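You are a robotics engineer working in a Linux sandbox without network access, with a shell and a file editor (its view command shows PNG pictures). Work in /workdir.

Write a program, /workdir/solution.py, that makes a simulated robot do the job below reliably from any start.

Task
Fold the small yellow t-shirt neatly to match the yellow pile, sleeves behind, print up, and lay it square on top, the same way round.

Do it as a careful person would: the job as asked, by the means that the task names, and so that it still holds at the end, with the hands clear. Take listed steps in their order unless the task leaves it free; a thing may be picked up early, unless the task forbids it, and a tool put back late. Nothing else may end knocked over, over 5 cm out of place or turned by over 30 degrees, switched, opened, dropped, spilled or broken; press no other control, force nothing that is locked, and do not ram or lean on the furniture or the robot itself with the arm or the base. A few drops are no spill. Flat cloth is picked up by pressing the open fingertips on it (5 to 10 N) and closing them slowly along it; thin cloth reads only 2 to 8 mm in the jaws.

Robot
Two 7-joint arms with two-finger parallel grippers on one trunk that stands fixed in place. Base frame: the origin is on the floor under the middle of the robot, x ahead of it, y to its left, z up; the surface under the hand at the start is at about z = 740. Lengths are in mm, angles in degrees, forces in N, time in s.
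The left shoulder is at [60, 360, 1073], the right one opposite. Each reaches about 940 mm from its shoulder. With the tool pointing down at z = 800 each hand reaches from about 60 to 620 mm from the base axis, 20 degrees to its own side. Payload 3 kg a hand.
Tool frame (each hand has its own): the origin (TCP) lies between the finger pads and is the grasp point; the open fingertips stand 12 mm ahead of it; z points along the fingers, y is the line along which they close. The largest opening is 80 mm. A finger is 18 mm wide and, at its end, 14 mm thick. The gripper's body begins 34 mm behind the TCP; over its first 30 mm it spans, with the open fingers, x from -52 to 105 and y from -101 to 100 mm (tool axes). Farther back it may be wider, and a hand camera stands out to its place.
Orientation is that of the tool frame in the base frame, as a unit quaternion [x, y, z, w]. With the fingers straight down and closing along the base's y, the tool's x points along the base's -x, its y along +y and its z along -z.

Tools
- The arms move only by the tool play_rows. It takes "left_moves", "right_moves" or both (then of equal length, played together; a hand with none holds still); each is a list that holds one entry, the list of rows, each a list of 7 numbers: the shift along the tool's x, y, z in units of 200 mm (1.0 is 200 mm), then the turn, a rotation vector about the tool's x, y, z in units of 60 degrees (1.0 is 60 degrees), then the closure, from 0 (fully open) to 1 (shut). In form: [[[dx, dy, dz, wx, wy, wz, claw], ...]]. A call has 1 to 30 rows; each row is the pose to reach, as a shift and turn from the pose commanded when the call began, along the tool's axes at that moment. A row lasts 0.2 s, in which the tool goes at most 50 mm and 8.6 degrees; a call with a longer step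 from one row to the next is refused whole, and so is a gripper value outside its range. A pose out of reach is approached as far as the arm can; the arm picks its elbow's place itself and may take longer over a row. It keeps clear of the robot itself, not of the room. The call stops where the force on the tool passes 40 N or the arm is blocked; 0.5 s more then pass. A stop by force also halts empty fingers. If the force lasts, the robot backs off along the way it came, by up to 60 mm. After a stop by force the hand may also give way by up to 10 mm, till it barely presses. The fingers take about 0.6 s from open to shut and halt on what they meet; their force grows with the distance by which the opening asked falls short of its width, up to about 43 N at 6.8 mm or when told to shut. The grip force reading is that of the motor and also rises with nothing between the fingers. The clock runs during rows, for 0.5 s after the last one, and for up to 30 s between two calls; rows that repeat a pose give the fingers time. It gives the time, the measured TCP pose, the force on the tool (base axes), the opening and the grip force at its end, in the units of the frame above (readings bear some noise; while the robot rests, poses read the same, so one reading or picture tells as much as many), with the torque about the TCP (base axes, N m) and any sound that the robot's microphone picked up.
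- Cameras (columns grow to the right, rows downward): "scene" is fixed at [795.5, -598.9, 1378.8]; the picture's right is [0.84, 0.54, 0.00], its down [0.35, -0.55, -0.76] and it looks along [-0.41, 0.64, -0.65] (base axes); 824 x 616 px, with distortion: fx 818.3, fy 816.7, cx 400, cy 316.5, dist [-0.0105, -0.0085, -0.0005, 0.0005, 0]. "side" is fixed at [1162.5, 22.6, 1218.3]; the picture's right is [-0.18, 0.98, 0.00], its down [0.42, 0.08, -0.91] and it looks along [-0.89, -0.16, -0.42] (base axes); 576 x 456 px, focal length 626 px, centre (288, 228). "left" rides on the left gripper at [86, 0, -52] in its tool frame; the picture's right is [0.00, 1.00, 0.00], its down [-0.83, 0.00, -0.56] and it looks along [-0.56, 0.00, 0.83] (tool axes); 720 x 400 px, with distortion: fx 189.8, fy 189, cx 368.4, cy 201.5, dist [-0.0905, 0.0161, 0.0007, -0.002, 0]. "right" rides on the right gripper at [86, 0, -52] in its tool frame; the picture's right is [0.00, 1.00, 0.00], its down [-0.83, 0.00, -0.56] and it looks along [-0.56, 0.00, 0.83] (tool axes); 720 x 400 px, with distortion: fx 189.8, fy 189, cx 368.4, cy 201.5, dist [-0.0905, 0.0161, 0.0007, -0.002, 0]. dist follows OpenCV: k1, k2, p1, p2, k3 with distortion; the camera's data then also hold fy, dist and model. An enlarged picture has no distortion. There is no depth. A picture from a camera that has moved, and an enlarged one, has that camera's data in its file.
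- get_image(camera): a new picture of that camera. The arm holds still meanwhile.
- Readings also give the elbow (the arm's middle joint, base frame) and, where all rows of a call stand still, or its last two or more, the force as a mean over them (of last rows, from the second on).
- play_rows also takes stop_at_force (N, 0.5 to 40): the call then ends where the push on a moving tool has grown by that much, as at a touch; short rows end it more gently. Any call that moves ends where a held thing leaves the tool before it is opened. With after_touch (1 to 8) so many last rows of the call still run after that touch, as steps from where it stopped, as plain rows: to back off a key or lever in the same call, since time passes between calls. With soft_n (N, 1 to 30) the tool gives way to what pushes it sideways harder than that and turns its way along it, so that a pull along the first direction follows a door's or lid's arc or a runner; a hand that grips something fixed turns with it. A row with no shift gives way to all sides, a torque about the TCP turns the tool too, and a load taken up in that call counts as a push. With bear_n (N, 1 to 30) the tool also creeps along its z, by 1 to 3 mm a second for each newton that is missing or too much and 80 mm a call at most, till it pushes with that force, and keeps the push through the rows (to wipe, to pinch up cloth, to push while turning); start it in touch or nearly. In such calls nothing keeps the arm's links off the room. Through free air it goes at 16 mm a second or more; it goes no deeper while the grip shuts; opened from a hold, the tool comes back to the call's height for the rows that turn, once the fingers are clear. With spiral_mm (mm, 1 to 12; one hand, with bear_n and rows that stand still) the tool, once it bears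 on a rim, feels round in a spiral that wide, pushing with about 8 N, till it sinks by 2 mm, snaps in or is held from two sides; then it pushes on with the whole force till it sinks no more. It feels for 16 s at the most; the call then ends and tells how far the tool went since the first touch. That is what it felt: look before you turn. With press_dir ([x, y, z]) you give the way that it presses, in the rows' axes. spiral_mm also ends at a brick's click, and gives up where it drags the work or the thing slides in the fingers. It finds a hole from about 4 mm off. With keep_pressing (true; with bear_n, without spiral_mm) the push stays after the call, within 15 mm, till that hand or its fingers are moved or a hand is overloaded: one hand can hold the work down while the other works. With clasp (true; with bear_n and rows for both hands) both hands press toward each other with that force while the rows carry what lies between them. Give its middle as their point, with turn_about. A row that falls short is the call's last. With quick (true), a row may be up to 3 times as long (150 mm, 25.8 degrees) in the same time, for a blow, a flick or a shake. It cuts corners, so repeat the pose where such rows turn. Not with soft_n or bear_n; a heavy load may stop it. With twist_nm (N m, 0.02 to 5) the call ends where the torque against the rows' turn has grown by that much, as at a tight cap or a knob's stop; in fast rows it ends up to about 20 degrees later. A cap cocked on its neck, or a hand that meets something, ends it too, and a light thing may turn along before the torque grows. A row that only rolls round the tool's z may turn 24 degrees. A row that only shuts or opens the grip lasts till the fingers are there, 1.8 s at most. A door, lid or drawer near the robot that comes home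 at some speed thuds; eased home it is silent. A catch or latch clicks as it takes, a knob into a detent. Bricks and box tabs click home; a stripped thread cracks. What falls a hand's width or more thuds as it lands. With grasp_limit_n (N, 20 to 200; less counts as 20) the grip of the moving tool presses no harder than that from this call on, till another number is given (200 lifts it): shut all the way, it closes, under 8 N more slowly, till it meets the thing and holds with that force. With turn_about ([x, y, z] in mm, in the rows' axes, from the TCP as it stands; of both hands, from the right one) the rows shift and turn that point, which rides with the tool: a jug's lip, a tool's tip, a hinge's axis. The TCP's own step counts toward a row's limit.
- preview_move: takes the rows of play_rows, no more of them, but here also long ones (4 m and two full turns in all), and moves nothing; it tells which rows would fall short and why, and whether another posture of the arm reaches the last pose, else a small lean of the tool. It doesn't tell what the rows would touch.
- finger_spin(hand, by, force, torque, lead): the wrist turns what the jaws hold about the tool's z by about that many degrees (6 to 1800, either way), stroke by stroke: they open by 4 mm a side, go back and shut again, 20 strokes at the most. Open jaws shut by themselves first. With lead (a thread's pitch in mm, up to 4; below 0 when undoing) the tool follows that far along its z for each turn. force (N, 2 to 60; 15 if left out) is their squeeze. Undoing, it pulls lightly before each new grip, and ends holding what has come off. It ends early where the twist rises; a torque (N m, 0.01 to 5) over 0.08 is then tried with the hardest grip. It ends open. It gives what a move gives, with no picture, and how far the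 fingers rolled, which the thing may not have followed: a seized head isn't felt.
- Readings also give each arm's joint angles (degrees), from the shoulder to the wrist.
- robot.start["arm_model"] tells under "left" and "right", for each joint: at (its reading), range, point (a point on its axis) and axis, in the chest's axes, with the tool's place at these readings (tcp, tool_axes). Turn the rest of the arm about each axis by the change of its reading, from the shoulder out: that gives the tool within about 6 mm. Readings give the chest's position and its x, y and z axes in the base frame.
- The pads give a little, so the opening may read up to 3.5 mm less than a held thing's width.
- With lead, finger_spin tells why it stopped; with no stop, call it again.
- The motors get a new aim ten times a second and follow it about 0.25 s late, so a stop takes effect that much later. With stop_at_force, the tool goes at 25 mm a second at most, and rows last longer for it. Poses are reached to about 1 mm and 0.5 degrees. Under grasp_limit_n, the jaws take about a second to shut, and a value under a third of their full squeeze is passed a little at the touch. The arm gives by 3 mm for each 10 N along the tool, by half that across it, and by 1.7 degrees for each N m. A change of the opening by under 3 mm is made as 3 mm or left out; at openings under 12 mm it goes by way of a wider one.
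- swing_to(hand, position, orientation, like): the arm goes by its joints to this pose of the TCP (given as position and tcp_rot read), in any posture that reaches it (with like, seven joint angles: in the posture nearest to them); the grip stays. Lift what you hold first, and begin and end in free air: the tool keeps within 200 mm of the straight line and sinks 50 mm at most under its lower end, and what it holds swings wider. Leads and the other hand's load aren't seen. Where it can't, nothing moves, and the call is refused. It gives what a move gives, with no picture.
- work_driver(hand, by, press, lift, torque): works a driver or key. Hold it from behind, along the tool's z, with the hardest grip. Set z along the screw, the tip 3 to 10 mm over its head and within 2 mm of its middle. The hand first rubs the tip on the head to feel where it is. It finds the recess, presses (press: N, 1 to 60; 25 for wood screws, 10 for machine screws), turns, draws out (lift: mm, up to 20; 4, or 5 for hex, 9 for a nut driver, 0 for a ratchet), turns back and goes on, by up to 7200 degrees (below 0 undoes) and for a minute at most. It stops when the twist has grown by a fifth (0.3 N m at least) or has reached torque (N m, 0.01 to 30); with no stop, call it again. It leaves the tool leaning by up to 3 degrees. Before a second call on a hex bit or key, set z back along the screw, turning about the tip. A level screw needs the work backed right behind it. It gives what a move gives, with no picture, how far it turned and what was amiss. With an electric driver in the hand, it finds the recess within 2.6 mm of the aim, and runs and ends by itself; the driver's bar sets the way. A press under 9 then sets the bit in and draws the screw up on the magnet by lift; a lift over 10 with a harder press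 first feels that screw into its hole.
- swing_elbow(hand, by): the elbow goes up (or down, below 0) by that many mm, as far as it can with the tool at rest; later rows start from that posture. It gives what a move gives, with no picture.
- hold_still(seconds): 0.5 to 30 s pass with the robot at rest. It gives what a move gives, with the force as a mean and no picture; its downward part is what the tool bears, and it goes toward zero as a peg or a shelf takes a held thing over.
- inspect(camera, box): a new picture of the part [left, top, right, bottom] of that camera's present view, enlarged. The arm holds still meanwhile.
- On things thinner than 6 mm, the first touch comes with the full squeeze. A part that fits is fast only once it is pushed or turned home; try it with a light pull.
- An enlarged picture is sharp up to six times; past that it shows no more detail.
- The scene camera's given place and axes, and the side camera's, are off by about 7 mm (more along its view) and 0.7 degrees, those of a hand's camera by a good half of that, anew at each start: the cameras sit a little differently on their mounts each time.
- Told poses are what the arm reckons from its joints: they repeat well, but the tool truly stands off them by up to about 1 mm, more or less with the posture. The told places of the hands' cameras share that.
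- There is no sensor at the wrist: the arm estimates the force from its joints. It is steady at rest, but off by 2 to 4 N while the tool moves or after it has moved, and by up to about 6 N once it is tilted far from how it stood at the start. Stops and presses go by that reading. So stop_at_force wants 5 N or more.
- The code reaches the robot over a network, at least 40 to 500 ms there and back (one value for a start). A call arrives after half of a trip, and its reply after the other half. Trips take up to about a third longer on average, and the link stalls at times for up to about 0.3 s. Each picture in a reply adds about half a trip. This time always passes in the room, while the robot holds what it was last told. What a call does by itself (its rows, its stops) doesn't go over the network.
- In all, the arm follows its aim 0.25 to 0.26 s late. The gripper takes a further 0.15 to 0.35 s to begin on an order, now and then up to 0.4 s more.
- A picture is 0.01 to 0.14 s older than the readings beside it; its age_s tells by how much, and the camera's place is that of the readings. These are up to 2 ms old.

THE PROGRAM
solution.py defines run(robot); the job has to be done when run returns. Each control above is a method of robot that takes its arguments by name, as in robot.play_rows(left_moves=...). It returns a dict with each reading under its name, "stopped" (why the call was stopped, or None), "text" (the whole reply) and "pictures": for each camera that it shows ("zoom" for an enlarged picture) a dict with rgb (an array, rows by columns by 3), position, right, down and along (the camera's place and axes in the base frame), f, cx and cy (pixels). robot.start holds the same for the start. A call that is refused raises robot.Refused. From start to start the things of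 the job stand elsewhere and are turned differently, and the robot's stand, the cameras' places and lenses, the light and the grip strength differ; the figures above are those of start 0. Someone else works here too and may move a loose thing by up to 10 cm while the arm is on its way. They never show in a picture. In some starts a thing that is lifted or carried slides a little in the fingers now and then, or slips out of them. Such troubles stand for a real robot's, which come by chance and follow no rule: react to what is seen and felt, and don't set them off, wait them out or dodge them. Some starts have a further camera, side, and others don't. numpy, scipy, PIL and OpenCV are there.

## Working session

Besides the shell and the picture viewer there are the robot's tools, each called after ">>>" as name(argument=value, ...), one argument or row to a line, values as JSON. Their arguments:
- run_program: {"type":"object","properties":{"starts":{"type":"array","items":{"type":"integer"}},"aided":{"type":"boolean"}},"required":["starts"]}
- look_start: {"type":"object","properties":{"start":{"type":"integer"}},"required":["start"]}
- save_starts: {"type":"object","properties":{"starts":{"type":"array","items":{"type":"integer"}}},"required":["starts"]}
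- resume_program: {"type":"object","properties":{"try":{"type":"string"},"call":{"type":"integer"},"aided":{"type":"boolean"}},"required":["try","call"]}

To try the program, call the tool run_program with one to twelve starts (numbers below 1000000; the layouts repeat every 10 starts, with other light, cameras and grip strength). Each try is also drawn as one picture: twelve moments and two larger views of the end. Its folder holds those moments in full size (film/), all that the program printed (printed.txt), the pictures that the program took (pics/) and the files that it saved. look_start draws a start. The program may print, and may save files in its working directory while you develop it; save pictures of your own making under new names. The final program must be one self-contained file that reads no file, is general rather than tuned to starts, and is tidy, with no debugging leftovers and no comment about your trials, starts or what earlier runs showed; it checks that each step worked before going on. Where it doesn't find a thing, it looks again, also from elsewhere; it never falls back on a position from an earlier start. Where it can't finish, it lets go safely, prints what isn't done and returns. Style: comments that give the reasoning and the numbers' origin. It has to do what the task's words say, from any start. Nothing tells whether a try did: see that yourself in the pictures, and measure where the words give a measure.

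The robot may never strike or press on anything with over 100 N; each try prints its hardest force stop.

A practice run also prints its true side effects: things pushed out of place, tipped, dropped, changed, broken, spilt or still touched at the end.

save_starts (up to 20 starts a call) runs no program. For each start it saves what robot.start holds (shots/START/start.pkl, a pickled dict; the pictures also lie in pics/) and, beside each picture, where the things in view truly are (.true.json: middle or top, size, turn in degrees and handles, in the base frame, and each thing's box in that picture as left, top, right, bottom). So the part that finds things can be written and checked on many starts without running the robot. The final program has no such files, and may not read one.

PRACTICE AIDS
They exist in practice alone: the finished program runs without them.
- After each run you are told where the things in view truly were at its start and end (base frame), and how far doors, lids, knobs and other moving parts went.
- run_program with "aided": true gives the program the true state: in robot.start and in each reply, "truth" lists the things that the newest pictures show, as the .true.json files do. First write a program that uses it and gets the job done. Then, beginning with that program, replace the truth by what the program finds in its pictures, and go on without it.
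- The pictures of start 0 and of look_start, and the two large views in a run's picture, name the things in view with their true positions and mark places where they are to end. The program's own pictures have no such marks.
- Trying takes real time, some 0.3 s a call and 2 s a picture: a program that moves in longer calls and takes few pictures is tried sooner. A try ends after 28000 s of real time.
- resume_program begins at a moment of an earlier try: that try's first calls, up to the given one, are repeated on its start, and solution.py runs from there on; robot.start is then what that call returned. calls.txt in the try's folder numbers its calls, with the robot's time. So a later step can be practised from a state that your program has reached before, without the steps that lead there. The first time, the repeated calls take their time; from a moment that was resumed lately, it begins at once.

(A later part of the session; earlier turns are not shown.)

```bash
cd /workdir; sed -n 420,860p dev/main.py
```

```text
        return ways

    def inner_first(self):
        """The hand that is over the table goes first and so makes room for the other."""
        return sorted(HANDS, key=lambda hand: SIDE[hand] * self.place(hand).imag)

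    def close_in(self, goals):
        """Like `approach`, for poses so near each other that both arms need a plain posture.

        A swing wants more room than rows do, so it ends off to the hand's own side.
        """
        for hand in self.inner_first():
            self.move(**{hand: [self.rise(hand)]})
            aside = unit(unit(goals[hand][0] - goals[OTHER[hand]][0]) + 1.5j * SIDE[hand])
            for distance in (45, 110, 200):
                if self.swing(hand, goals[hand] + [distance * aside, 0, 0, 0, 0]):
                    break
        return {hand: [to(), goal] for hand, goal in goals.items()}

    def swing(self, hand, goal):
        """Go to a pose by the joints, into a plain posture; False if the arm finds no way."""
        place, bearing = goal[0], deg(goal[0] - SHOULDER[hand])
        yaw = allowed_yaw(hand, place, goal[2].real)
        try:
            self.reading = self.robot.swing_to(
                hand=hand, position=[place.real, place.imag, TABLE + goal[1].real],
                orientation=Rotation.from_matrix(self.reachable_axes(hand, goal)).as_quat().tolist(),
                like=[-SIDE[hand] * bearing, 0, 0, 125, 0, 55, SIDE[hand] * (yaw - bearing)])
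        except self.robot.Refused as refusal:
            log('  SWING REFUSED', refusal)  #D
            return False
        self.pose[hand][2] = yaw
        self.take_reading(hand)
        log('  t=%.1f swing' % self.reading['t'], hand, self.reading[hand + '_position'], self.reading[hand + '_joint angles'], self.reading['stopped'])  #D
        return True

    def carry(self, stops, apart=0, loose=0):
        """Move both hands with the cloth between them; they turn with the line that joins them.

        Stops have the left hand first.  `apart` leans the wrists away from each other.  The way
        through the first `loose` stops may bend to give the arms room.
        """
        places = np.array([self.place(hand) for hand in HANDS])
        heights, yaws = np.array([self.pose[hand][1:3].real for hand in HANDS]).T
        middle, half = places.mean(), (places[0] - places[1]) / 2
        ticks, outward = 20 * np.arange(-7, 8), np.array([1, -1])
        shifts, ways, legs = (ticks[:, None] + 1j * ticks).ravel(), {hand: [] for hand in HANDS}, []
        for k, ((left, right), new_heights, lean, gap, speed) in enumerate(stops):
            ratio = (left - right) / 2 / half
            # Short chords, so that the span hardly changes while the pair turns.
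            count = int(max(abs(deg(ratio)) / 20, abs((left + right) / 2 - middle) / 140 if k <= loose else 0)) + 1
            for remaining in range(count, 0, -1):
                middle += ((left + right) / 2 - middle) / remaining
                heights = heights + (new_heights - heights) / remaining
                half, yaws = half * ratio ** (1 / count), yaws + deg(ratio) / count
                places, leans = middle + outward * half, lean - apart * outward * unit(half)
                if k < loose or (k == loose > 0 and remaining > 1):
                    cost = aloft_cost(places[:, None] + shifts, heights, leans) + np.abs(shifts) / 40
                    places = places + shifts[cost.argmin()]
                legs.append(speed)
                for hand, *pose in zip(HANDS, places, heights, yaws, leans):
                    ways[hand].append(to(*pose, gap))
        self.move(legs, **ways)

    def pinch(self, stances, gap, floor=0, close=False):
        """Press the open fingertips on the cloth with about 7 N, shut them and lift a little.

        A stance is (place, yaw, lean).  A floor above the table's is felt for.
        """
        for gap in (gap, gap + 14):
            # The fingertips stand 12 ahead of the TCP and are 18 wide.
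            touch = {hand: floor + 1 + 12 * cis(abs(lean)).real + 9 * cis(abs(lean)).imag
                     for hand, (_, _, lean) in stances.items()}
            goals = {hand: to(stances[hand][0], 150, *stances[hand][1:], gap) if hand in stances else parked(hand)
                     for hand in sorted(self.inner_first(), key=stances.__contains__) if hand not in self.holding}
            ways, close = self.close_in(goals) if close else self.approach(goals), False
            if floor > LAYER:
                self.move(**ways)
                for hand in stances:
                    self.feel_down(hand, touch[hand])
            else:
                for hand in stances:
                    ways[hand] += [to(height=touch[hand] + above) for above in (44, 8, 0)]
                # At 12 mm a row an unseen thing under the fingers is met with less than 100 N.
                self.move((48, 48, 40, 12, 8), **ways)
            # The arm gives by 0.3 mm for each N.
            level = {hand: self.height(hand) + np.clip(0.3 * (self.reading[hand + '_wrist_force'][2] - 6), -1.3, 8)
                     for hand in stances}
            try:
                self.move(**{hand: [to(height=level[hand]), to(gap=0)] for hand in stances})
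            except Mishap:
                # Cloth that bunches under a fingertip needs more room.
                log('WEDGED')  #D
                self.move((1.5,), **{hand: [to(height=self.height(hand) + 3)] for hand in stances})
            self.move((16,), **{hand: [to(height=level[hand] + 15)] for hand in stances})
            self.holding |= {hand for hand in stances if self.has_cloth(hand)}
            stances = {hand: stance for hand, stance in stances.items() if hand not in self.holding}
            if not stances:
                return
            log('EMPTY', stances)  #D
        raise Mishap('the fingers closed on nothing')

    def rise(self, hand):
        """Way point that clears the things on the table before the hand travels."""
        return to(height=max(self.height(hand), 150))

    def release(self, hand):
        self.move(**{hand: [to(gap=70), self.rise(hand)]})

    def picture(self, hand, places, height):
        """An enlarged picture of these places; the box comes from the camera's stated lens."""
        away = np.asarray(places) - self.place(hand)
        rays = np.column_stack([away.real, away.imag, np.full(len(away), height - self.height(hand))])
        rays = (rays @ self.axes[hand] - CAMERA_AT) @ CAMERA_AXES.T
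        rays = rays[:, :2] / np.maximum(rays[:, 2:], 30)
        r2 = np.minimum((rays ** 2).sum(1, keepdims=True), 6)
        pixels = [368, 201] + 190 * rays * (1 - 0.09 * r2 + 0.016 * r2 ** 2)
        box = [*np.clip(pixels.min(0), 0, [680, 360]), *np.clip(pixels.max(0), 40, [720, 400])]
        reply = self.robot.inspect(camera=hand, box=[int(v) for v in box])
        self.truth = ([t for t in reply.get('truth') or [] if 'small' in t['name']] or [None])[0]  #D
        if self.truth: log('   truth', {k: v for k, v in self.truth.items() if k in ('own_corners', 'neck', 'lies_open', 'top_z')})  #D
        return reply['pictures']['zoom']


# ---------------------------------------------------------------------------- seeing

# Two places by which to take the shirt, the frame in which it lies there (with v toward the
# first place), and how far its outline is off that of a flat shirt.
Edge = namedtuple('Edge', 'places frame flaw')
def band_length(top, cloth, band): return np.ptp(np.percentile(band.local(top.places[(top.redness > 0.14) & cloth & (np.abs(top.places - band.origin) < 70)]).imag, [1, 99])).round()  #D


class Top:
    """A hand camera's picture laid out on a level plane, as seen from straight above."""

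    def __init__(self, picture, middle, half, height=4, mm=1.5):
        self.picture, self.height, self.mm, self.corner = picture, height, mm, middle + half * (1 + 1j)
        ticks = mm * np.arange(int(2 * half / mm))
        self.places = self.corner - ticks[:, None] - 1j * ticks
        self.camera, self.camera_height = complex(*picture['position'][:2]), picture['position'][2] - TABLE
        away = self.places - self.camera
        rays = np.dstack([away.real, away.imag, np.full(away.shape, height - self.camera_height)])
        depth = np.maximum(rays @ picture['along'], 1)
        x, y = rays @ picture['right'] / depth, rays @ picture['down'] / depth
        r2 = np.minimum(x * x + y * y, 7)
        k1, k2 = (0, 0) if picture.get('dist') is None else picture['dist'][:2]
        scale = 1 + k1 * r2 + k2 * r2 ** 2
        column = picture['cx'] + picture['f'] * x * scale - 0.5
        row = picture['cy'] + picture.get('fy', picture['f']) * y * scale - 0.5
        rows, columns = picture['rgb'].shape[:2]
        own_hand = (y > 0.58) | ((y > 0.2) & (np.abs(x) > 0.25) & (np.abs(x) < 0.45 + 1.3 * (y - 0.2)))
        self.seen = (r2 < 6) & ~own_hand & (column > 0) & (column < columns - 1) & (row > 0) & (row < rows - 1)
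        rgb = cv2.remap(picture['rgb'], column.astype(np.float32), row.astype(np.float32), cv2.INTER_LINEAR)
        self.draw = rgb.copy()  #D
        self.rgb = cv2.GaussianBlur(rgb.astype(np.float32), (0, 0), 0.8)
        # Colours as shares of the brightness, which shade leaves alone.  The shirt's yellow
        # reads 0.22 and wood under 0.15; in redness the shirt reads 0.06 and its red line 0.24.
        r, g, b = np.moveaxis(self.rgb / (self.rgb.sum(2, keepdims=True) + 20), 2, 0)
        self.redness = (r - g) * (g > b)
        self.yellow = (np.minimum(r, g) - b > 0.177) | (self.redness > 0.2)

    def index(self, places):
        offset = (self.corner - np.asarray(places)) / self.mm
        return np.array([offset.real, offset.imag])

    def read(self, field, places):
        places = np.asarray(places)
        return ndimage.map_coordinates(np.asarray(field, np.float32), self.index(places.ravel()),
                                       order=1, mode='nearest').reshape(places.shape)

    def outside(self, mask):
        """Distance from a region, below zero within it."""
        return self.mm * (ndimage.distance_transform_edt(~mask) - ndimage.distance_transform_edt(mask))

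    def filled(self, corners):
        mask = np.zeros(self.places.shape, np.uint8)
        return cv2.fillPoly(mask, [self.index(corners)[::-1].T.round().astype(np.int32)], 1) > 0

    def blobs(self, mask, least):
        """The connected parts of a region that are larger than `least` mm2, largest first."""
        labels, _ = ndimage.label(mask)
        areas = np.bincount(labels.ravel())[1:] * self.mm ** 2
        return [labels == k + 1 for k in np.argsort(-areas) if areas[k] > least]

    def cloth(self, without=False):
        """The largest piece of yellow cloth with its print, or None."""
        blobs = self.blobs(ndimage.binary_opening(ndimage.binary_fill_holes(self.yellow) & ~np.asarray(without)), 5000)
        return blobs[0] if blobs else None

    def bands(self, cloth):
        """The print's red lines, each as a frame whose v runs along the lettering."""
        frames, red = [], (self.redness > 0.14) & cloth
        for blob in self.blobs(ndimage.binary_closing(red, iterations=int(6 / self.mm) + 1), 700):
            spots = self.places[blob]
            spread = ((spots - spots.mean()) ** 2).mean()
            frames.append(Frame(spots.mean(), 1j * unit(np.sqrt(spread))))
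        return frames

    def outline(self, cloth):
        """The points round a region's rim, and which of them lie on its convex hull."""
        contour = max(cv2.findContours(cloth.astype(np.uint8), cv2.RETR_EXTERNAL, cv2.CHAIN_APPROX_NONE)[0], key=len)
        return self.places[contour[:, 0, 1], contour[:, 0, 0]], np.sort(cv2.convexHull(contour, returnPoints=False)[:, 0])

    def necks(self, cloth):
        """The stretches of the rim that are shaped like the collar between both shoulders."""
        (rim, _), found = self.outline(cloth), []
        model, reach = along_outline(FLAT, 6), int(45 / self.mm)
        model = model[model.real < 17]
        inward = unit(np.roll(rim, -reach) - np.roll(rim, reach)) * 1j
        inward *= np.sign(np.median(self.read(cloth, rim + 9 * inward)) - 0.5)
        rough = self.read(np.abs(self.outside(cloth)), rim[:, None] + inward[:, None] * model).mean(1)
        for k in np.flatnonzero((rough < 8) & (rough == ndimage.minimum_filter1d(rough, reach, mode='wrap'))):
            frame, misses = self.fit(cloth, model, Frame(rim[k], inward[k]))
            shoulders = np.array([rim[np.abs(rim - frame(z)).argmin()] for z in pair(22 + 122j)])
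            # The shoulders bend easily; it is the collar's two points that tell a neck.
            bend = np.polyval(np.polyfit(model.imag, misses, 3), model.imag)
            found.append(Edge(shoulders, frame, np.std(misses - bend) + 0.2 * np.std(bend)))
        return found

    def hems(self, cloth):
        """The straight edges between two corners that have the shirt's body behind them."""
        (rim, hull), found = self.outline(cloth), []
        model, reach = along_outline(FLAT, 10), int(45 / self.mm)
        bend = np.abs(deg((np.roll(rim, -reach) - rim) / (rim - np.roll(rim, reach) + 1e-9)))
        corners = rim[[k for k in np.flatnonzero((bend > 50) & (bend == ndimage.maximum_filter1d(bend, 2 * reach, mode='wrap')))
                       if np.abs(rim[hull] - rim[k]).min() < 10]]
        for ends in zip(corners, np.roll(corners, -1)):
            if abs(abs(ends[1] - ends[0]) - 2 * HEM_CORNER.imag) < 45:
                axis = 1j * unit(ends[1] - ends[0])
                axis *= np.sign(dot(axis, np.mean(ends) - self.places[cloth].mean()))
                frame, misses = self.fit(cloth, model[model.real > 280], Frame(np.mean(ends) - HEM_CORNER.real * axis, axis))
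                log('   hem', np.round(ends), 'flaw', np.abs(misses).mean())  #D
                found.append(Edge(np.array(sorted(ends, key=lambda end: -frame.local(end).imag)), frame, np.abs(misses).mean()))
        return found

    def print_up(self, frame, cloth):
        """Whether some of the print shows where it belongs in this frame."""
        letters = self.filled(frame(mirrored([60 + 65j, 190 + 65j]))) & cloth & (~self.yellow | (self.redness > 0.14))
        return letters.sum() * self.mm ** 2 > 300

    def creases(self, cloth, to_pile, pile_height):
        """Where a shirt that lies print up is to be pinched for either lengthwise fold.

        Only the neck, the hem and the side by that fold have to lie flat; flaws are 1 at their limits.
        What lies on the pile can't be made out, which is all right for anything but the fold's two ends.
        """
        found, outside, points = [], self.outside(cloth), along_outline(FLAT, 8)
        neck, hem = (points.real < 22) & (points.imag > -60), (points.real > 400) & (points.imag > 0) & (points.imag < 120)
        seam = (points.real > 195) & (points.real < 370) & (points.imag > 0)
        for band, sign in product(self.bands(cloth | (to_pile < 25))[:2], (1, -1)):
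            axis = band.axis * np.sign(dot(band.axis, self.places[cloth].mean() - band.origin))
            frame = Frame(band.origin - BAND * axis, axis, sign)
            for _ in range(2):
                shown = self.read(to_pile, frame(points)) > 10
                frame, _ = self.fit(cloth, points[shown & (neck | hem | seam)], frame)
            if shown[(neck | hem) & (points.imag > 40)].mean() < 0.8:
                continue
            # Cloth by the pile rises onto it, which shifts and bends it in the picture.
            near = np.interp(self.read(to_pile, frame(pair(COLLAR))).min(), [40, 70], [1, 0])
            rise = np.interp(self.read(to_pile, band.origin), [-10, 45], [pile_height, 0])
            shift = frame.local(band.origin + (self.camera - band.origin) * rise / self.camera_height) - BAND
            misses, slant = self.read(outside, frame(points)), deg((band.axis / frame.axis) ** 2) / 2
            # A hem that is evenly short, being turned in or rising over the pile, does no harm.
            lack = np.median(misses[hem & shown])
            flaws = (np.abs(misses[neck & shown]).mean() / (7 + 14 * near), np.abs(misses * shown)[seam].max() / 20,
                     np.abs(misses[hem & shown] - lack).max() / 18, abs(lack) / 40,
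                     max(abs(shift.real), abs(shift.imag)) / (22 + 14 * near), abs(slant) / (10 + 5 * near))
            # The fold at the neck goes by the print, less the width that the rise takes up, and
            # the fingers must stay on the hem.
            places = CREASES + [near * max(shift.real, 0) + 1j * (0.85 * shift.imag - rise / 6), -lack]
            log('CREASE', sign, 'shift', shift, 'flaws', np.array(flaws), 'band', band_length(self, cloth | (to_pile < 25), band), 'rise', rise, 'near', near); self.poly(frame(points[neck | hem | seam]), (255, 0, 255) if sign > 0 else (0, 255, 255)); [self.mark(z, (255, 0, 255) if sign > 0 else (0, 255, 255)) for z in frame(places)]; self.text('%.1f' % max(flaws), sign > 0)  #D
            if self.read(outside, frame(places)).max() < -10:
                found.append(Edge(frame(places), frame, max(flaws)))
        return found

    def fit(self, mask, points, guess):
        """Lay points of an outline on a region's rim; gives their frame and how far outside each is."""
        outside = self.outside(mask).astype(np.float32)

        def frame(q):
            return Frame(complex(q[0], q[1]), cis(q[2]), guess.sign)

        def misses(q):
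            return self.read(outside, frame(q)(points))

        def slopes(q):
            return np.column_stack([misses(q + step / 2) - misses(q - step / 2) for step in np.eye(3)])

        best = least_squares(misses, [guess.origin.real, guess.origin.imag, deg(guess.axis)], slopes,
                             loss='soft_l1', f_scale=4, x_scale=[4, 4, 1], max_nfev=30)
        return frame(best.x), best.fun
    def px(self, p): return tuple(int(round(v)) for v in self.index(p)[::-1])  #D
    def mark(self, p, col=(255, 0, 255), r=3): cv2.circle(self.draw, self.px(p), r, col, -1)  #D
    def poly(self, P, col=(255, 0, 255)): [cv2.line(self.draw, self.px(a), self.px(b), col, 1) for a, b in zip(P, np.roll(P, -1))]  #D
    def text(self, s, k=0): cv2.putText(self.draw, s, (4, len(self.draw) - 8 - 18 * k), 0, .55, (255, 255, 255), 2)  #D


def tip(spots, score):
    """The outermost of a cloth's spots by some score, and the direction from it into the cloth."""
    end = spots[np.argmax(score)]
    return end, unit(spots[np.abs(spots - end) < 45].mean() - end)


def edges(local, u):
    """Where a cloth, given by its spots in a frame, ends to both sides at one u."""
    across = local.imag[np.abs(local.real - u) < 8]
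    if len(across) < 20:
        raise Lost('the shirt is not where it was laid')
    return np.percentile(across, [0.5, 99.5])


# A folded shirt in one view: by how many mm its outline is off, and where its red line shows.
Sighting = namedtuple('Sighting', 'miss frame band top')


def folded_shirt(top):
    """Find a folded shirt by its red line and its outline."""
    cloth, found = ndimage.binary_fill_holes(top.yellow), [Sighting(np.inf, None, None, top)]
    for band in top.bands(cloth):
        # The print lies toward the fold, which tells the collar's end from the other.
        for axis in (band.axis, -band.axis):
            frame, misses = top.fit(cloth, along_outline(FOLDED, 8), Frame(band.origin - PILE_BAND * axis, axis))
            found.append(Sighting(np.abs(misses).mean() + 0.2 * abs(frame(PILE_BAND) - band.origin), frame, band.origin, top))
    return min(found, key=lambda sighting: sighting.miss)


def pile_height(sightings):
    """The whole number of layers at which views from several places agree on where the red line is."""
    def spread(height):
        return np.std([band + (top.camera - band) * (height - top.height) / (top.camera_height - top.height)
                       for _, _, band, top in sightings])
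    return min(LAYER * np.arange(2, 7), key=spread)


# ---------------------------------------------------------------------------- planning

def laying(half, depth, cut=0, short=0):
    """Stops by which two hands lay down what hangs `depth` below them, sinking as fast as they travel.

    They end at 200 + half and 200 - half, having come along v and dragged it by 60.  Beginning late
    by `cut` crumples that much of the far end, and ending early by `short` that much of the near end.
    """
    grips, way = 200 + np.array([half, -half]) + 60j * (short > 0), depth + 30 - cut
    short += 60 * (short > 0)
    stops = [Stop(grips - 1j * way, np.full(2, depth + 60), speed=48)]
    for remaining, height, speed in ((way, min(depth + 10, way), 25), (max(70, short), max(65, short), 34),
                                     (short, min(65, 28 + short / 2), 25)):
        lean = -1j * np.interp(remaining, [0, 140], [20, 0])
        stops.append(Stop(grips - 1j * remaining, np.full(2, height), lean, 0, speed))
    return stops


def draping(widths):
    """Stops that lay a shirt on its print by one crease and go back over it, which leaves a strip.

    On the way out the free side is drawn straight, and that fixes where it lies.  On the way back
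    the hands keep just slack enough not to drag it, and the new crease rolls along at half their
    speed.  They come down early, so that the flap under them is trailed flat and doesn't buckle.
    """
    out = [Stop(CREASES + 1j * v, np.full(2, height), speed=speed)
           for v, height, speed in ((-335, 390, 45), (-285, 300, 30), (-60, 140, 30), (-165, 155, 30))]
    # A crease ends twice the width from where it would lie flat, and 20 beyond the fingers.
    return out + [Stop(CREASES + 1j * (20 + v - 2 * widths), np.full(2, height), 1j * lean)
                  for v, height, lean in ((95, 80, 14), (50, 48, 20), (0, 36, 20))]


def leaving(stop):
    """Stops that let go and slip the lower fingers out from under the cloth's end."""
    beyond = stop.places - 30 * unit(stop.lean)
    return [stop._replace(gap=44), Stop(beyond, stop.heights + 4, stop.lean, 44), Stop(beyond, np.full(2, 150), 0, 44, 48)]


def either(one, other):
    """The cost of having two ways to go on: that of the better, and a little if the other is barred."""
    return np.minimum(one, other) + np.minimum(np.maximum(one, other), 12) / 6


def carry_cost(hand, place, height):
    # The reach with as much lean as the height allows, less 20 mm.
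    radius, limit = np.abs(place - SHOULDER[hand]), np.interp(height, [15, 100, 330, 560], [810, 855, 900, 860])
    # A leaning hand must keep off the feet of both arms.
    return wall(radius - limit, 12) + wall(345 - radius, 12) + wall(310 - np.abs(place - SHOULDER[OTHER[hand]]), 6)


def clash_cost(places, heights=(15, 15), leans=(0, 0)):
    """The arms want 25 mm between them, and seen from above they must not cross."""
    room = clearance(*zip(places, heights, leans))
    cost = wall(25 - room, 11) + 0.3 * wall(25 - room, 80)
    for hand, own, other in zip(HANDS, places, places[::-1]):
        local = (own - other) * np.conj(unit(other - SHOULDER[OTHER[hand]]))
        cost += wall(np.minimum(-local.real - 60, 60 - SIDE[hand] * local.imag), 15)
    return cost


def aloft_cost(places, heights, leans=(0, 0)):
    return sum(map(carry_cost, HANDS, places, heights)) + clash_cost(places, heights, leans)


# Where and how two hands lay the shirt down; the mark lets a plan that failed be known again.
Plan = namedtuple('Plan', 'cost hand frame stops mark')


class Room:
    """A map of the table and of what stands on it, and what it costs to use its places."""

    def __init__(self, tops, pile, height, earlier=None):
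        self.map, self.last_plan, self.failed_plans = tops[0], None, earlier.failed_plans if earlier else []
        bare, seen = [self.bare_table(top, pile) for top in tops], np.sum([top.seen for top in tops], axis=0)
        # What lies off the table's plane shifts from picture to picture, so most must agree.
        agreed = np.sum([b | top.yellow & top.seen for b, top in zip(bare, tops)], axis=0) > 0.7 * seen
        bare, shirt = np.any(bare, axis=0), np.any([top.yellow for top in tops], axis=0)
        surface = self.map.blobs(ndimage.binary_opening(agreed, iterations=3), 0)[0]
        # A shirt that lies spread out can hide a whole end of the table, which doesn't move.
        spots = np.concatenate([self.map.places[surface], pile(FOLDED), earlier.corners if earlier else []])
        self.corners = convex_hull(spots)
        table = self.map.filled(self.corners)
        # A thing is what no picture shows as bare table, save the shirts and their shadows.
        things = table & (seen > 0) & ~bare
        things = ndimage.binary_opening(things & (self.map.outside(shirt) > 25), iterations=2)
        self.to_edge, self.to_things = -self.map.outside(table), self.map.outside(things)
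        self.pile_height, self.pile_home = height, earlier.pile_home if earlier else pile.origin
        self.put_pile(pile)

    @staticmethod
    def bare_table(top, pile):
        """What has the colour that prevails round the pile, at 0.55 to 1.35 times its brightness."""
        colour = np.median(top.rgb[top.seen & ~top.yellow & (np.abs(top.places - pile(-100 - 200j)) < 260)], axis=0)
        ratio = np.log((top.rgb + 5) / (colour + 5))
        return top.seen & (np.ptp(ratio, axis=2) < 0.09) & (ratio.mean(2) > -0.6) & (ratio.mean(2) < 0.3)

    def put_pile(self, pile):
        self.pile, self.drift = pile, abs(pile.origin - self.pile_home)
        self.to_pile = to_pile = self.map.outside(self.map.filled(pile(FOLDED * 1.09)))
        # Cloth may at need hang over the edge or touch the pile, but must keep off other things.
        self.for_cloth = [np.logaddexp(0, depth) for depth in
                          ((5 - self.to_edge) / 12, (15 - to_pile) / 10, (20 - self.to_things) / 12)]
        # Fingers reach 45 from the TCP; the hand's body clears the pile, but not taller things.
        self.for_hand = (wall(35 - self.to_edge, 15) + wall(50 - to_pile, 12) + 0.5 / (1 + wall(to_pile - 100, 15))
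                         + wall(85 - self.to_things, 18))

    def cloth_cost(self, frame, outline, care=1):
```

```bash
cd /workdir; sed -n 860,1240p dev/main.py
```

```text
    def cloth_cost(self, frame, outline, care=1):
        """For a piece of cloth lying in a frame; `care` weighs its lying on the pile."""
        points = along_outline(outline, 90)
        places = np.array([frame(z) for z in np.append(points, (points[::3] + points.mean()) / 2)])
        overhang, on_pile, on_things = (self.map.read(field, places) for field in self.for_cloth)
        overlap = care * on_pile + 2.5 * on_things
        return 4 * overhang.mean(0) + 4 * overlap.mean(0) + 0.5 * overlap.max(0)

    def low_cost(self, place):
        return self.map.read(self.for_hand, place)

    def off_pile(self, place):
        """The place, shifted by up to 30 so that open fingers come down beside the pile."""
        slope = sum(step * self.map.read(self.to_pile, place + step) for step in (8, 8j, -8, -8j))
        return place + unit(slope) * np.clip(45 - self.map.read(self.to_pile, place), 0, 30)

    def pile_cost(self, place, yaw, lean):
        """For the fingers or the rim of the hand's body, 47 above their tips, coming down on the pile."""
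        total, tilt = 0, cis(np.abs(lean))
        for offset, rise in [(z, 0) for z in (42j, -42j)] + [(z, 47) for z in (100j, -100j, 30 + 90j, 30 - 90j, 52, -105)]:
            offset = offset * cis(yaw)
            height = rise and rise * tilt.real + dot(offset, unit(lean)) * tilt.imag
            total += (np.clip(1 - self.map.read(self.to_pile, place + offset) / 12, 0, 2)
                      * np.clip((self.pile_height + 2 - height) / 5, 0, 1))
        return total

    def pinch_cost(self, hand, place, closing=None):
        """A hand can lean out to reach 70 farther, but only about the line along which it closes."""
        away = place - SHOULDER[hand]
        share = 0.7 if closing is None else np.abs((unit(away) / closing).imag)
        return wall(np.abs(away) - 770 - 65 * share, 12) + wall(345 - np.abs(away), 12) + self.low_cost(place)

    def pair_cost(self, places, closing=None):
        return sum(self.pinch_cost(hand, place, closing) for hand, place in zip(HANDS, places)) + clash_cost(places)

    def waist_leans(self, places):
        """Two hands close together lean apart with their cameras outward, 105 from the fingers.

        A camera is 50 above the fingertips, so that over the pile its hand has to stand upright.
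        """
        upright, leans = np.degrees((47 - self.pile_height) / 105), []
        for hand, place in zip(HANDS, places):
            inward = -SIDE[hand] * unit(places[0] - places[1])
            leans.append(inward * np.interp(self.map.read(self.to_pile, place - 105 * inward), [15, 45], [upright, APART]))
        return leans

    def waist_cost(self, places):
        leans = self.waist_leans(places)
        return clash_cost(places, leans=leans) + sum(
            wall(overstretch(hand, place, 15, lean) + 8, 12) + spin(hand, place, lean) / 4 + self.low_cost(place)
            for hand, place, lean in zip(HANDS, places, leans))

    def way_cost(self, frame, hand, stops):
        """For stops given in a frame, with this hand's place first."""
        total, order = 0, slice(None, None, SIDE[hand])
        for stop in stops:
            places, heights = [frame(z) for z in stop.places[order]], stop.heights[order]
            leans = [frame.way(lean) for lean in np.full(2, stop.lean)[order]]
            total += aloft_cost(places, heights, leans)
            if heights.max() < 70:
                # Down here the way can't bend to make room for the arms.
                total += sum(map(self.low_cost, places)) + wall(5 - clearance(*zip(places, heights, leans)), 7) * 4
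        return total

    def shove(self, frame, stops):
        """How much the cloth between the hands ends on the pile, which it can push along by some 7 mm."""
        return self.map.read(self.for_cloth[1], [frame(z) for z in np.linspace(*stops[-1].places, 7) - 20j]).max(0)

    def cheapest(self, kind, cost):
        """The place and direction with the least cost: a coarse search, then a fine one round it.

        Plans like one that has ended in a mishap cost more, so that it isn't simply repeated.
        """
        grid = self.map.places[::6, ::6][self.to_edge[::6, ::6] > -60]
        places, directions = grid[np.abs(grid - 60) < 950], cis(np.arange(0, 360, 12))
        for _ in range(2):
            places, directions = (a.ravel() for a in np.meshgrid(places, directions))
            costs = cost(places, directions) + sum(
                1.5 * np.exp(-np.abs(places - place) / 100 - 3 * np.abs(directions - direction))
                for failed, place, direction in self.failed_plans if failed == kind)
            place, direction = places[costs.argmin()], directions[costs.argmin()]
            ticks = np.arange(-36, 37, 6)
            places, directions = place + ticks[:, None] + 1j * ticks, direction * cis(np.arange(-12, 13, 2))
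        return float(costs.min()), place, direction

    def plan_trail(self, hand, start):
        """Where one hand ends trailing the shirt, and which way, for the other to take its tail."""
        other, order = OTHER[hand], slice(None, None, SIDE[hand])

        def cost(end, way):
            total = carry_cost(hand, end - 535 * way, 520) + carry_cost(hand, end - 270 * way, 270) + carry_cost(hand, end, 90)
            total += np.minimum(self.low_cost(end - 30 * way), 2) + 0.001 * np.abs(end - 535 * way - start)
            total += self.cloth_cost(Frame(end, -way), mirrored([80 + 50j, 490 + 50j]))
            total += np.minimum(*[self.pinch_cost(h, end - 230 * way) for h in HANDS]) / 2
            for tail in (end - 370 * way, end - 440 * way):
                total += self.pinch_cost(other, tail) / 2
            return total + clash_cost((end, end - 370 * way)[order], (90, 150)[order])
        total, *plan = self.cheapest(hand, cost)
        self.last_plan = (hand, *plan)
        log('trail', hand, total, plan[0], deg(plan[1]))  #D
        return plan

    def plan(self, name, hand, sign, cost, stops):
        """The plan with the frame of the least cost; the search turns it about the shirt's middle."""
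        kind = name, hand, sign
        total, place, axis = self.cheapest(kind, lambda place, axis: cost(Frame(place - 200 * axis, axis, sign)))
        return Plan(total, hand, Frame(place - 200 * axis, axis, sign), stops, (kind, place, axis))

    def plan_lay(self, name, hand, signs, half, shape, care, sequel, savings):
        """Where to lay down a shape that hangs from 200 + half, in this hand, and 200 - half.

        `sequel` gives the cost of what comes next, from the frame in which it will lie and whether
        its near end will be flat.  Where room is scarce, a saving (cut, short) shortens the way.
        """
        depth, plans = -shape.imag.min(), []
        for cut, short in savings:
            penalty, stops = cut / 30 + short / 40, laying(half, depth, cut, short)
            if plans and min(plan.cost for plan in plans) < penalty + 2:
                break

            def cost(frame):
                return (penalty + self.shove(frame, stops) * (1.5 if self.drift > DRIFT else 0.1)
                        + self.cloth_cost(frame, clipped(shape, cut - depth, 30 - short), care)
                        + self.way_cost(frame, hand, [stops[0], stops[-1]]) + sequel(frame, not short))
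            plans += [self.plan(name, hand, sign, cost, stops) for sign in signs]
        log('  plans', name, hand, signs, [round(p.cost, 1) for p in plans])  #D
        return min(plans, key=lambda plan: plan.cost)

    def taking_cost(self, frame, hand, places, closing=None):
        """For pinching two places of a frame, the first of them with this hand."""
        return self.pair_cost([frame(z) for z in places[::SIDE[hand]]], closing)

    def plan_ends(self, length):
        """Where to lay a shirt that hangs from its longest stretch.

        Its shoulders will lie aslant, one way or the other, or else its hem will lie at the far
        end.  To miss one of these costs no more than a new try.
        """
        def sequel(frame, _):
            return sum(np.minimum(np.minimum(*[self.taking_cost(frame, hand, places) for hand in HANDS]), 3 * FEASIBLE) / 2
                       for places in 200 + np.array([[180 - 110j, -255j], [-180 - 110j, -255j], [135 - 295j, -135 - 295j]]))
        half = 0.48 * min(length, 460)
        shape = 200 + np.array([-half, half, 145 - 310j, -145 - 310j])
        # Cut short, this lay leaves a roll that is hard to read, so that is done only to spare the pile.
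        savings = [(0, 0), (0, 40), (0, 90)] if self.drift > DRIFT else [(0, 0), (70, 0)]
        return self.plan_lay('ends', 'left', [1, -1], half, shape, 1, sequel, savings)

    def going_on_by_hem(self, shirt, print_up):
        """The cost of taking a shirt that lies in this frame by its hem, and how much dearer than
        elsewhere it then is to lay it print up.
        """
        extra = {hand: self.plan_flat('hem', hand, not print_up).cost for hand in HANDS}
        return np.minimum(*[self.taking_cost(shirt, hand, pair(HEM_CORNER - 14 - 14j)) + extra[hand] - min(extra.values())
                            for hand in HANDS]) + 1.5 * (not print_up)

    def going_on_by_crease(self, shirt):
        """Likewise for taking it by a crease, whose ends have to be seen, and draping it."""
        extra, costs = {(hand, sign): self.plan_drape(hand, -sign).cost for hand in HANDS for sign in (1, -1)}, []
        for sign in (1, -1):
            side = Frame(shirt.origin, shirt.axis, sign)
            ends = sum(self.cloth_cost(side, np.array(end)) for end in ([COLLAR, SHOULDER_SEAM], [402 + 40j, HEM_CORNER]))
            costs.append(ends / 2 - min(extra.values()) + np.minimum(
                *[self.taking_cost(side, hand, CREASES, 1j * side.axis) + extra[hand, sign] for hand in HANDS]))
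        return either(*costs)

    @lru_cache
    def plan_flat(self, end, hand, turn_over, print_up=True):
        """Where to lay a shirt that hangs from one end, with this hand at +v."""
        way = 1j if end == 'hem' else -1j

        def sequel(frame, whole):
            shirt = Frame(frame(200 - way * GRIPS[end].real), frame.way(way))
            by_crease = self.going_on_by_crease(shirt) if whole and print_up and end != 'sleeves' else np.inf
            if end == 'hem':
                return by_crease
            return either(self.going_on_by_hem(shirt, print_up) + self.cloth_cost(shirt, mirrored([310 + 140j, HEM_CORNER])),
                          by_crease + 2 + 3 * turn_over)
        # The grip at +v comes to 200 + half at the neck and to 200 - half at the hem.
        return self.plan_lay(end, OTHER[hand] if end == 'hem' else hand, [-1 if turn_over else 1], GRIPS[end].imag,
                             200 + way * (FLAT - GRIPS[end].real), 0.4, sequel,
                             [(0, 0), (25, 0)] if end == 'hem' else [(0, 0), (0, 30), (0, 90)])

    @lru_cache
    def plan_drape(self, hand, sign):
        """Where to drape a shirt into a strip that the hands can then take across its middle."""
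        stops, middle = draping(2 * CREASES.imag), -2j * crease_at(WAIST)

        def cost(frame):
            # A strip lands up to 20 mm and 5 degrees off its plan.
            waists = [[frame(WAIST - 10 + middle + off) + side * 60j * frame.axis * cis(turn) for side in (-1, 1)]
                      for off, turn in ((15j, 5), (-15j, -5), (15j, -5), (-15j, 5))]
            return (self.way_cost(frame, hand, [stops[0], stops[2], stops[-1]]) + sum(map(self.waist_cost, waists)) / 4
                    + self.cloth_cost(frame, middle + mirrored([-10 + 85j, 400 + 80j]), 4))
        return self.plan('drape', hand, sign, cost, stops)

    def avoid_last_plan(self):
        self.failed_plans += [self.last_plan] * bool(self.last_plan)
        self.plan_flat.cache_clear()
        self.plan_drape.cache_clear()


# ---------------------------------------------------------------------------- the job

class Job:
    def __init__(self, robot):
        self.robot, self.arms = robot, Arms(robot)
        self.room, self.shirt, self.let_go_at, self.pile_covered = None, None, [], False
        # What the shirt was last laid down by, which way its hem should lie since, and how many
        # lays and mishaps there have been since it was opened out.
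        self.laid_by, self.hemward, self.setbacks = None, 0, 0
        # Whether the print may be up though it doesn't show, as when the top is folded over.
        self.unseen_print = [False]
        # The frame in which the shirt lies as a strip, if it does, and whether it has been laid on the pile.
        self.strip, self.stacked = None, False

    # -- looking

    def snap(self, hand, target, half, height=4):
        picture = self.arms.picture(hand, target + half * cis(np.arange(0, 360, 30)), height)
        top = Top(picture, target, half + 60, height, 1.5 if half > 200 else 1)
        if self.arms.truth: [top.mark(complex(*c[:2]), col) for c, col in zip(self.arms.truth['own_corners'] + [self.arms.truth['neck']], [(255, 0, 0)] * 2 + [(0, 0, 255)] * 2 + [(0, 255, 0)])]  #D
        return top

    def look(self, target, half, camera_height, height=4, hand=None):
        """Look with the nearer hand, while the other one keeps out of the picture."""
        hand = hand or min(HANDS, key=lambda h: abs(target - SHOULDER[h]))
        self.arms.move(**self.arms.approach({OTHER[hand]: parked(OTHER[hand]), hand: viewing(hand, target, camera_height)}))
        return self.snap(hand, target, half, height)

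    def to_pile(self, top):
        """Distance from the part of a view that the pile covers, from its foot to its top."""
        foot = self.room.pile(FOLDED)
        scale = (top.camera_height - top.height) / (top.camera_height - self.room.pile_height)
        return top.outside(top.filled(convex_hull(np.append(foot, top.camera + scale * (foot - top.camera)))))

    def pile_has_moved(self, top):
        """Whether a good part of its top, beside the print, is no longer yellow cloth."""
        rise = (self.room.pile_height - 5 - top.height) / (top.camera_height - top.height)
        local = self.room.pile.local(top.places + rise * (top.camera - top.places))
        plain = (np.abs(local.real) < PILE_LENGTH / 2 - 15) & (np.abs(local.imag) < PILE_WIDTH / 2 - 12)
        plain &= ((np.abs(local.imag) > 64) | (local.real < -45)) & top.seen
        self._miss = (plain & ~ndimage.binary_fill_holes(top.yellow)).sum() * top.mm ** 2  #D
        return (plain & ~ndimage.binary_fill_holes(top.yellow)).sum() * top.mm ** 2 > 2200

    def shirt_in(self, top):
        # A hand that holds the shirt may hide the pile, and right after a survey there is no news.
        if self.room.last_plan and not self.arms.holding and self.pile_has_moved(top):
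            save('moved', top.draw)  #D
            raise Mishap('the pile has been moved')
        # The pile's lower shirts stick out by up to 25, so that near it only what joins the shirt counts.
        to_pile = self.to_pile(top)
        core = top.cloth(without=to_pile < 25)
        if core is None:
            save('lost', top.draw)  #D
            raise Lost('the shirt is not where it was expected')
        cloth = top.cloth(without=(to_pile < 4) | (top.outside(core) > 22))
        self.shirt = top.places[cloth].mean()
        return cloth

    def find_pile(self, near, height):
        """Look straight down on the pile; its top shirt is widest halfway up its thickness.

        Where the shirt lies on it or against it, the pile is taken to be where it was last seen.
        """
        sighting = folded_shirt(self.look(near, 190, 400, height - LAYER / 2))
        if sighting.frame: log('pile', sighting.frame.origin, deg(sighting.frame.axis), sighting.miss, height); sighting.top.poly(sighting.frame(FOLDED)); save('pile', sighting.top.draw)  #D
        if sighting.miss < 9:
            return sighting.frame
        if not self.room:
            raise Mishap('the pile is not to be seen')
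        return self.room.pile

    def survey(self, shift):
        """Map the table from both hands' cameras, and find the pile and the shirt."""
        arms, room, pictures = self.arms, self.room, []
        for target in (480, 760):
            arms.move(**arms.approach({hand: viewing(hand, target + shift + 250j * SIDE[hand], 520)
                                       for hand in arms.inner_first()}))
            pictures += [self.robot.get_image(camera=hand)['pictures'][hand] for hand in HANDS]
        sightings = [folded_shirt(Top(p, 550, 600, 2 * LAYER, 2.5)) for p in pictures]
        log('survey', np.array([s.miss for s in sightings]))  #D
        sightings = sorted((s for s in sightings if s.miss < 14), key=lambda s: s.miss)
        if sightings:
            height = room.pile_height if room else pile_height(sightings)
            pile = self.find_pile(sightings[0].frame.origin, height)
        elif room:
            pile, height, self.pile_covered = room.pile, room.pile_height, True
        else:
            raise Mishap('the pile is not to be seen')
        self.room = Room([Top(p, 650 + 150j, 850, 0, 5) for p in pictures], pile, height, room)
        m = self.room.map; m.draw[self.room.to_things < 0] = (255, 0, 0); m.draw[abs(self.room.to_edge) < 6] = (0, 255, 0); m.poly(pile(FOLDED)); save('room', m.draw)  #D
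        found = []
        for top in (Top(p, 600, 700, 30, 4) for p in pictures):
            cloth = top.cloth(without=(self.to_pile(top) < 25) | (self.room.map.read(self.room.to_edge, top.places) < -100))
            if cloth is not None:
                found.append(top.places[cloth].mean())
        self.shirt = complex(np.median(np.real(found)), np.median(np.imag(found))) if found else pile.origin

    # -- handling

    def stance(self, hand, place, closing, slack=0, turn=0, lean=0):
        """Yaw and lean for a pinch that closes within `slack` degrees of a direction.

        Both fingertips must touch, so the hand leans about the closing line only: by 18
        degrees with the camera going down, by 35 with it going up.  `turn` is still to come.
        """
        off, flip, pitch = np.meshgrid(np.linspace(-slack, slack, 9), 180 * np.arange(-2, 4), np.arange(-18, 36))
        yaws = deg(closing) - 90 + flip + off
        leans = -pitch * cis(yaws)
        cost = (6 * np.maximum(overstretch(hand, place, 13, leans), 0) + np.abs(leans - lean) + np.abs(off)
                + 0.15 * np.abs(yaws - self.arms.yaw(hand)) + 9 * np.abs(allowed_yaw(hand, place, yaws) - yaws)
                + np.abs(allowed_yaw(hand, place, yaws + turn) - yaws - turn) + 2 * spin(hand, place, leans)
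                + 60 * self.room.pile_cost(place, yaws, leans))
        return place, yaws.flat[cost.argmin()], leans.flat[cost.argmin()]

    def pair_cost(self, hand, places, closing=None):
        return self.room.pair_cost(places[::SIDE[hand]], closing)

    def pinch_pair(self, hand, places, closing, slack=0):
        """Pinch two places, the first of them with this hand."""
        left, right = places[::SIDE[hand]]
        self.arms.pinch({h: self.stance(h, place, closing, slack, deg(1j / (left - right)), -8 * SIDE[h] * unit(left - right))
                         for h, place in zip(HANDS, (left, right))}, 48)

    def follow(self, plan, stops, span=np.inf):
        """Lift the shirt, lead the hands through stops in the plan's frame and let go.

        They keep within `span`, the length of the cloth between them.
        """
        log('lay', plan.mark[0][0], plan.cost, plan.hand, plan.frame(200), deg(plan.frame.axis), plan.frame.sign, 'start v', plan.stops[0].places[0].imag, 'end', plan.stops[-1].places[0].imag, 'span', span)  #D
        room, frame, order, way = self.room, plan.frame, slice(None, None, SIDE[plan.hand]), []
        for stop in stops + leaving(stops[-1]):
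            middle, half = frame(stop.places.mean()), frame.way(stop.places[0] - stop.places.mean())
            line = middle + np.linspace(1, -1, 13) * unit(half) * min(abs(half), span / 2 + 4)
            to_pile, ends = room.map.read(room.to_pile, line), [0, -1]
            # The pile slides easily: the fingers and the taut cloth between them have to pass above it.
            least = np.interp(min(*to_pile + 25, *to_pile[ends]), [35, 50], [room.pile_height + (60 if np.isinf(span) else 30), 0])
            heights = np.maximum(stop.heights, least)
            # Leaning by 20 degrees, a low hand's body comes lower than the pile's top.
            share = np.interp(to_pile[ends] + 2 * np.maximum(heights - 40, 0), [100, 130], [0.4, 1])
            way.append(stop._replace(places=line[ends][order], heights=heights[order], lean=(share * frame.way(stop.lean))[order]))
        held, first = np.array([self.arms.place(hand) for hand in HANDS]), way[0]
        spread = first.places - first.places.mean()
        over = held.mean() + 0.3 * (self.shirt - held.mean()) + spread * unit(3 * unit((held[0] - held[1]) / spread[0]) + 1)
        self.room.last_plan, self.let_go_at = plan.mark, way[-1].places
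        self.arms.carry([Stop(over, 0.6 * first.heights, speed=45)] + way, loose=1)

    def grips_at(self, top, cloth, corners):
        """Places 20 in from these corners of the cloth."""
        spots = top.places[cloth]
        return self.room.off_pile(np.array([end + 20 * tip(spots, -np.abs(spots - end))[1] for end in corners]))

    # -- opening the shirt out

    def take_heap(self):
        """Take a little cloth from the top of the heap, which stands about 100 high."""
        top = self.look(self.shirt, 220, 420, 60)
        cloth = self.shirt_in(top)
        place = top.places.flat[top.outside(cloth).argmin()]
        top.mark(place); save('heap', top.draw)  #D
        hand = min(HANDS, key=lambda h: abs(place - SHOULDER[h]))
        _, yaw, lean = self.stance(hand, place, 1j * unit(place - SHOULDER[hand]))
        ways = self.arms.approach({OTHER[hand]: parked(OTHER[hand]), hand: to(place, 150, yaw, lean, 56)})
        ways[hand] += [to(height=70), to(gap=0), to(height=95)]
        self.arms.move((48, 48, 25), **ways)
        if self.arms.has_cloth(hand):
            self.arms.holding.add(hand)

    def take_from_pile(self):
        pile = self.room.pile
        hand = min(HANDS, key=lambda h: abs(pile.origin - SHOULDER[h]))
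        outward = unit(pile.origin - SHOULDER[hand])
        self.arms.pinch({hand: (pile(-40), deg(outward), 0)}, 60, self.room.pile_height)
        self.shirt = pile.origin

    def take_corner(self, top, cloth):
        """Take a corner that sticks out and can be pinched; not one that was just held to no avail."""
        spots = top.places[cloth][::5]
        merit = np.abs(spots - spots.mean()) / 25 - sum(6 / (1 + wall(np.abs(spots - z) - 110, 20)) for z in self.let_go_at)
        hand, cost = min(((hand, self.room.pinch_cost(hand, spots) - merit) for hand in HANDS), key=lambda o: o[1].min())
        end, inward = tip(spots, -cost)
```

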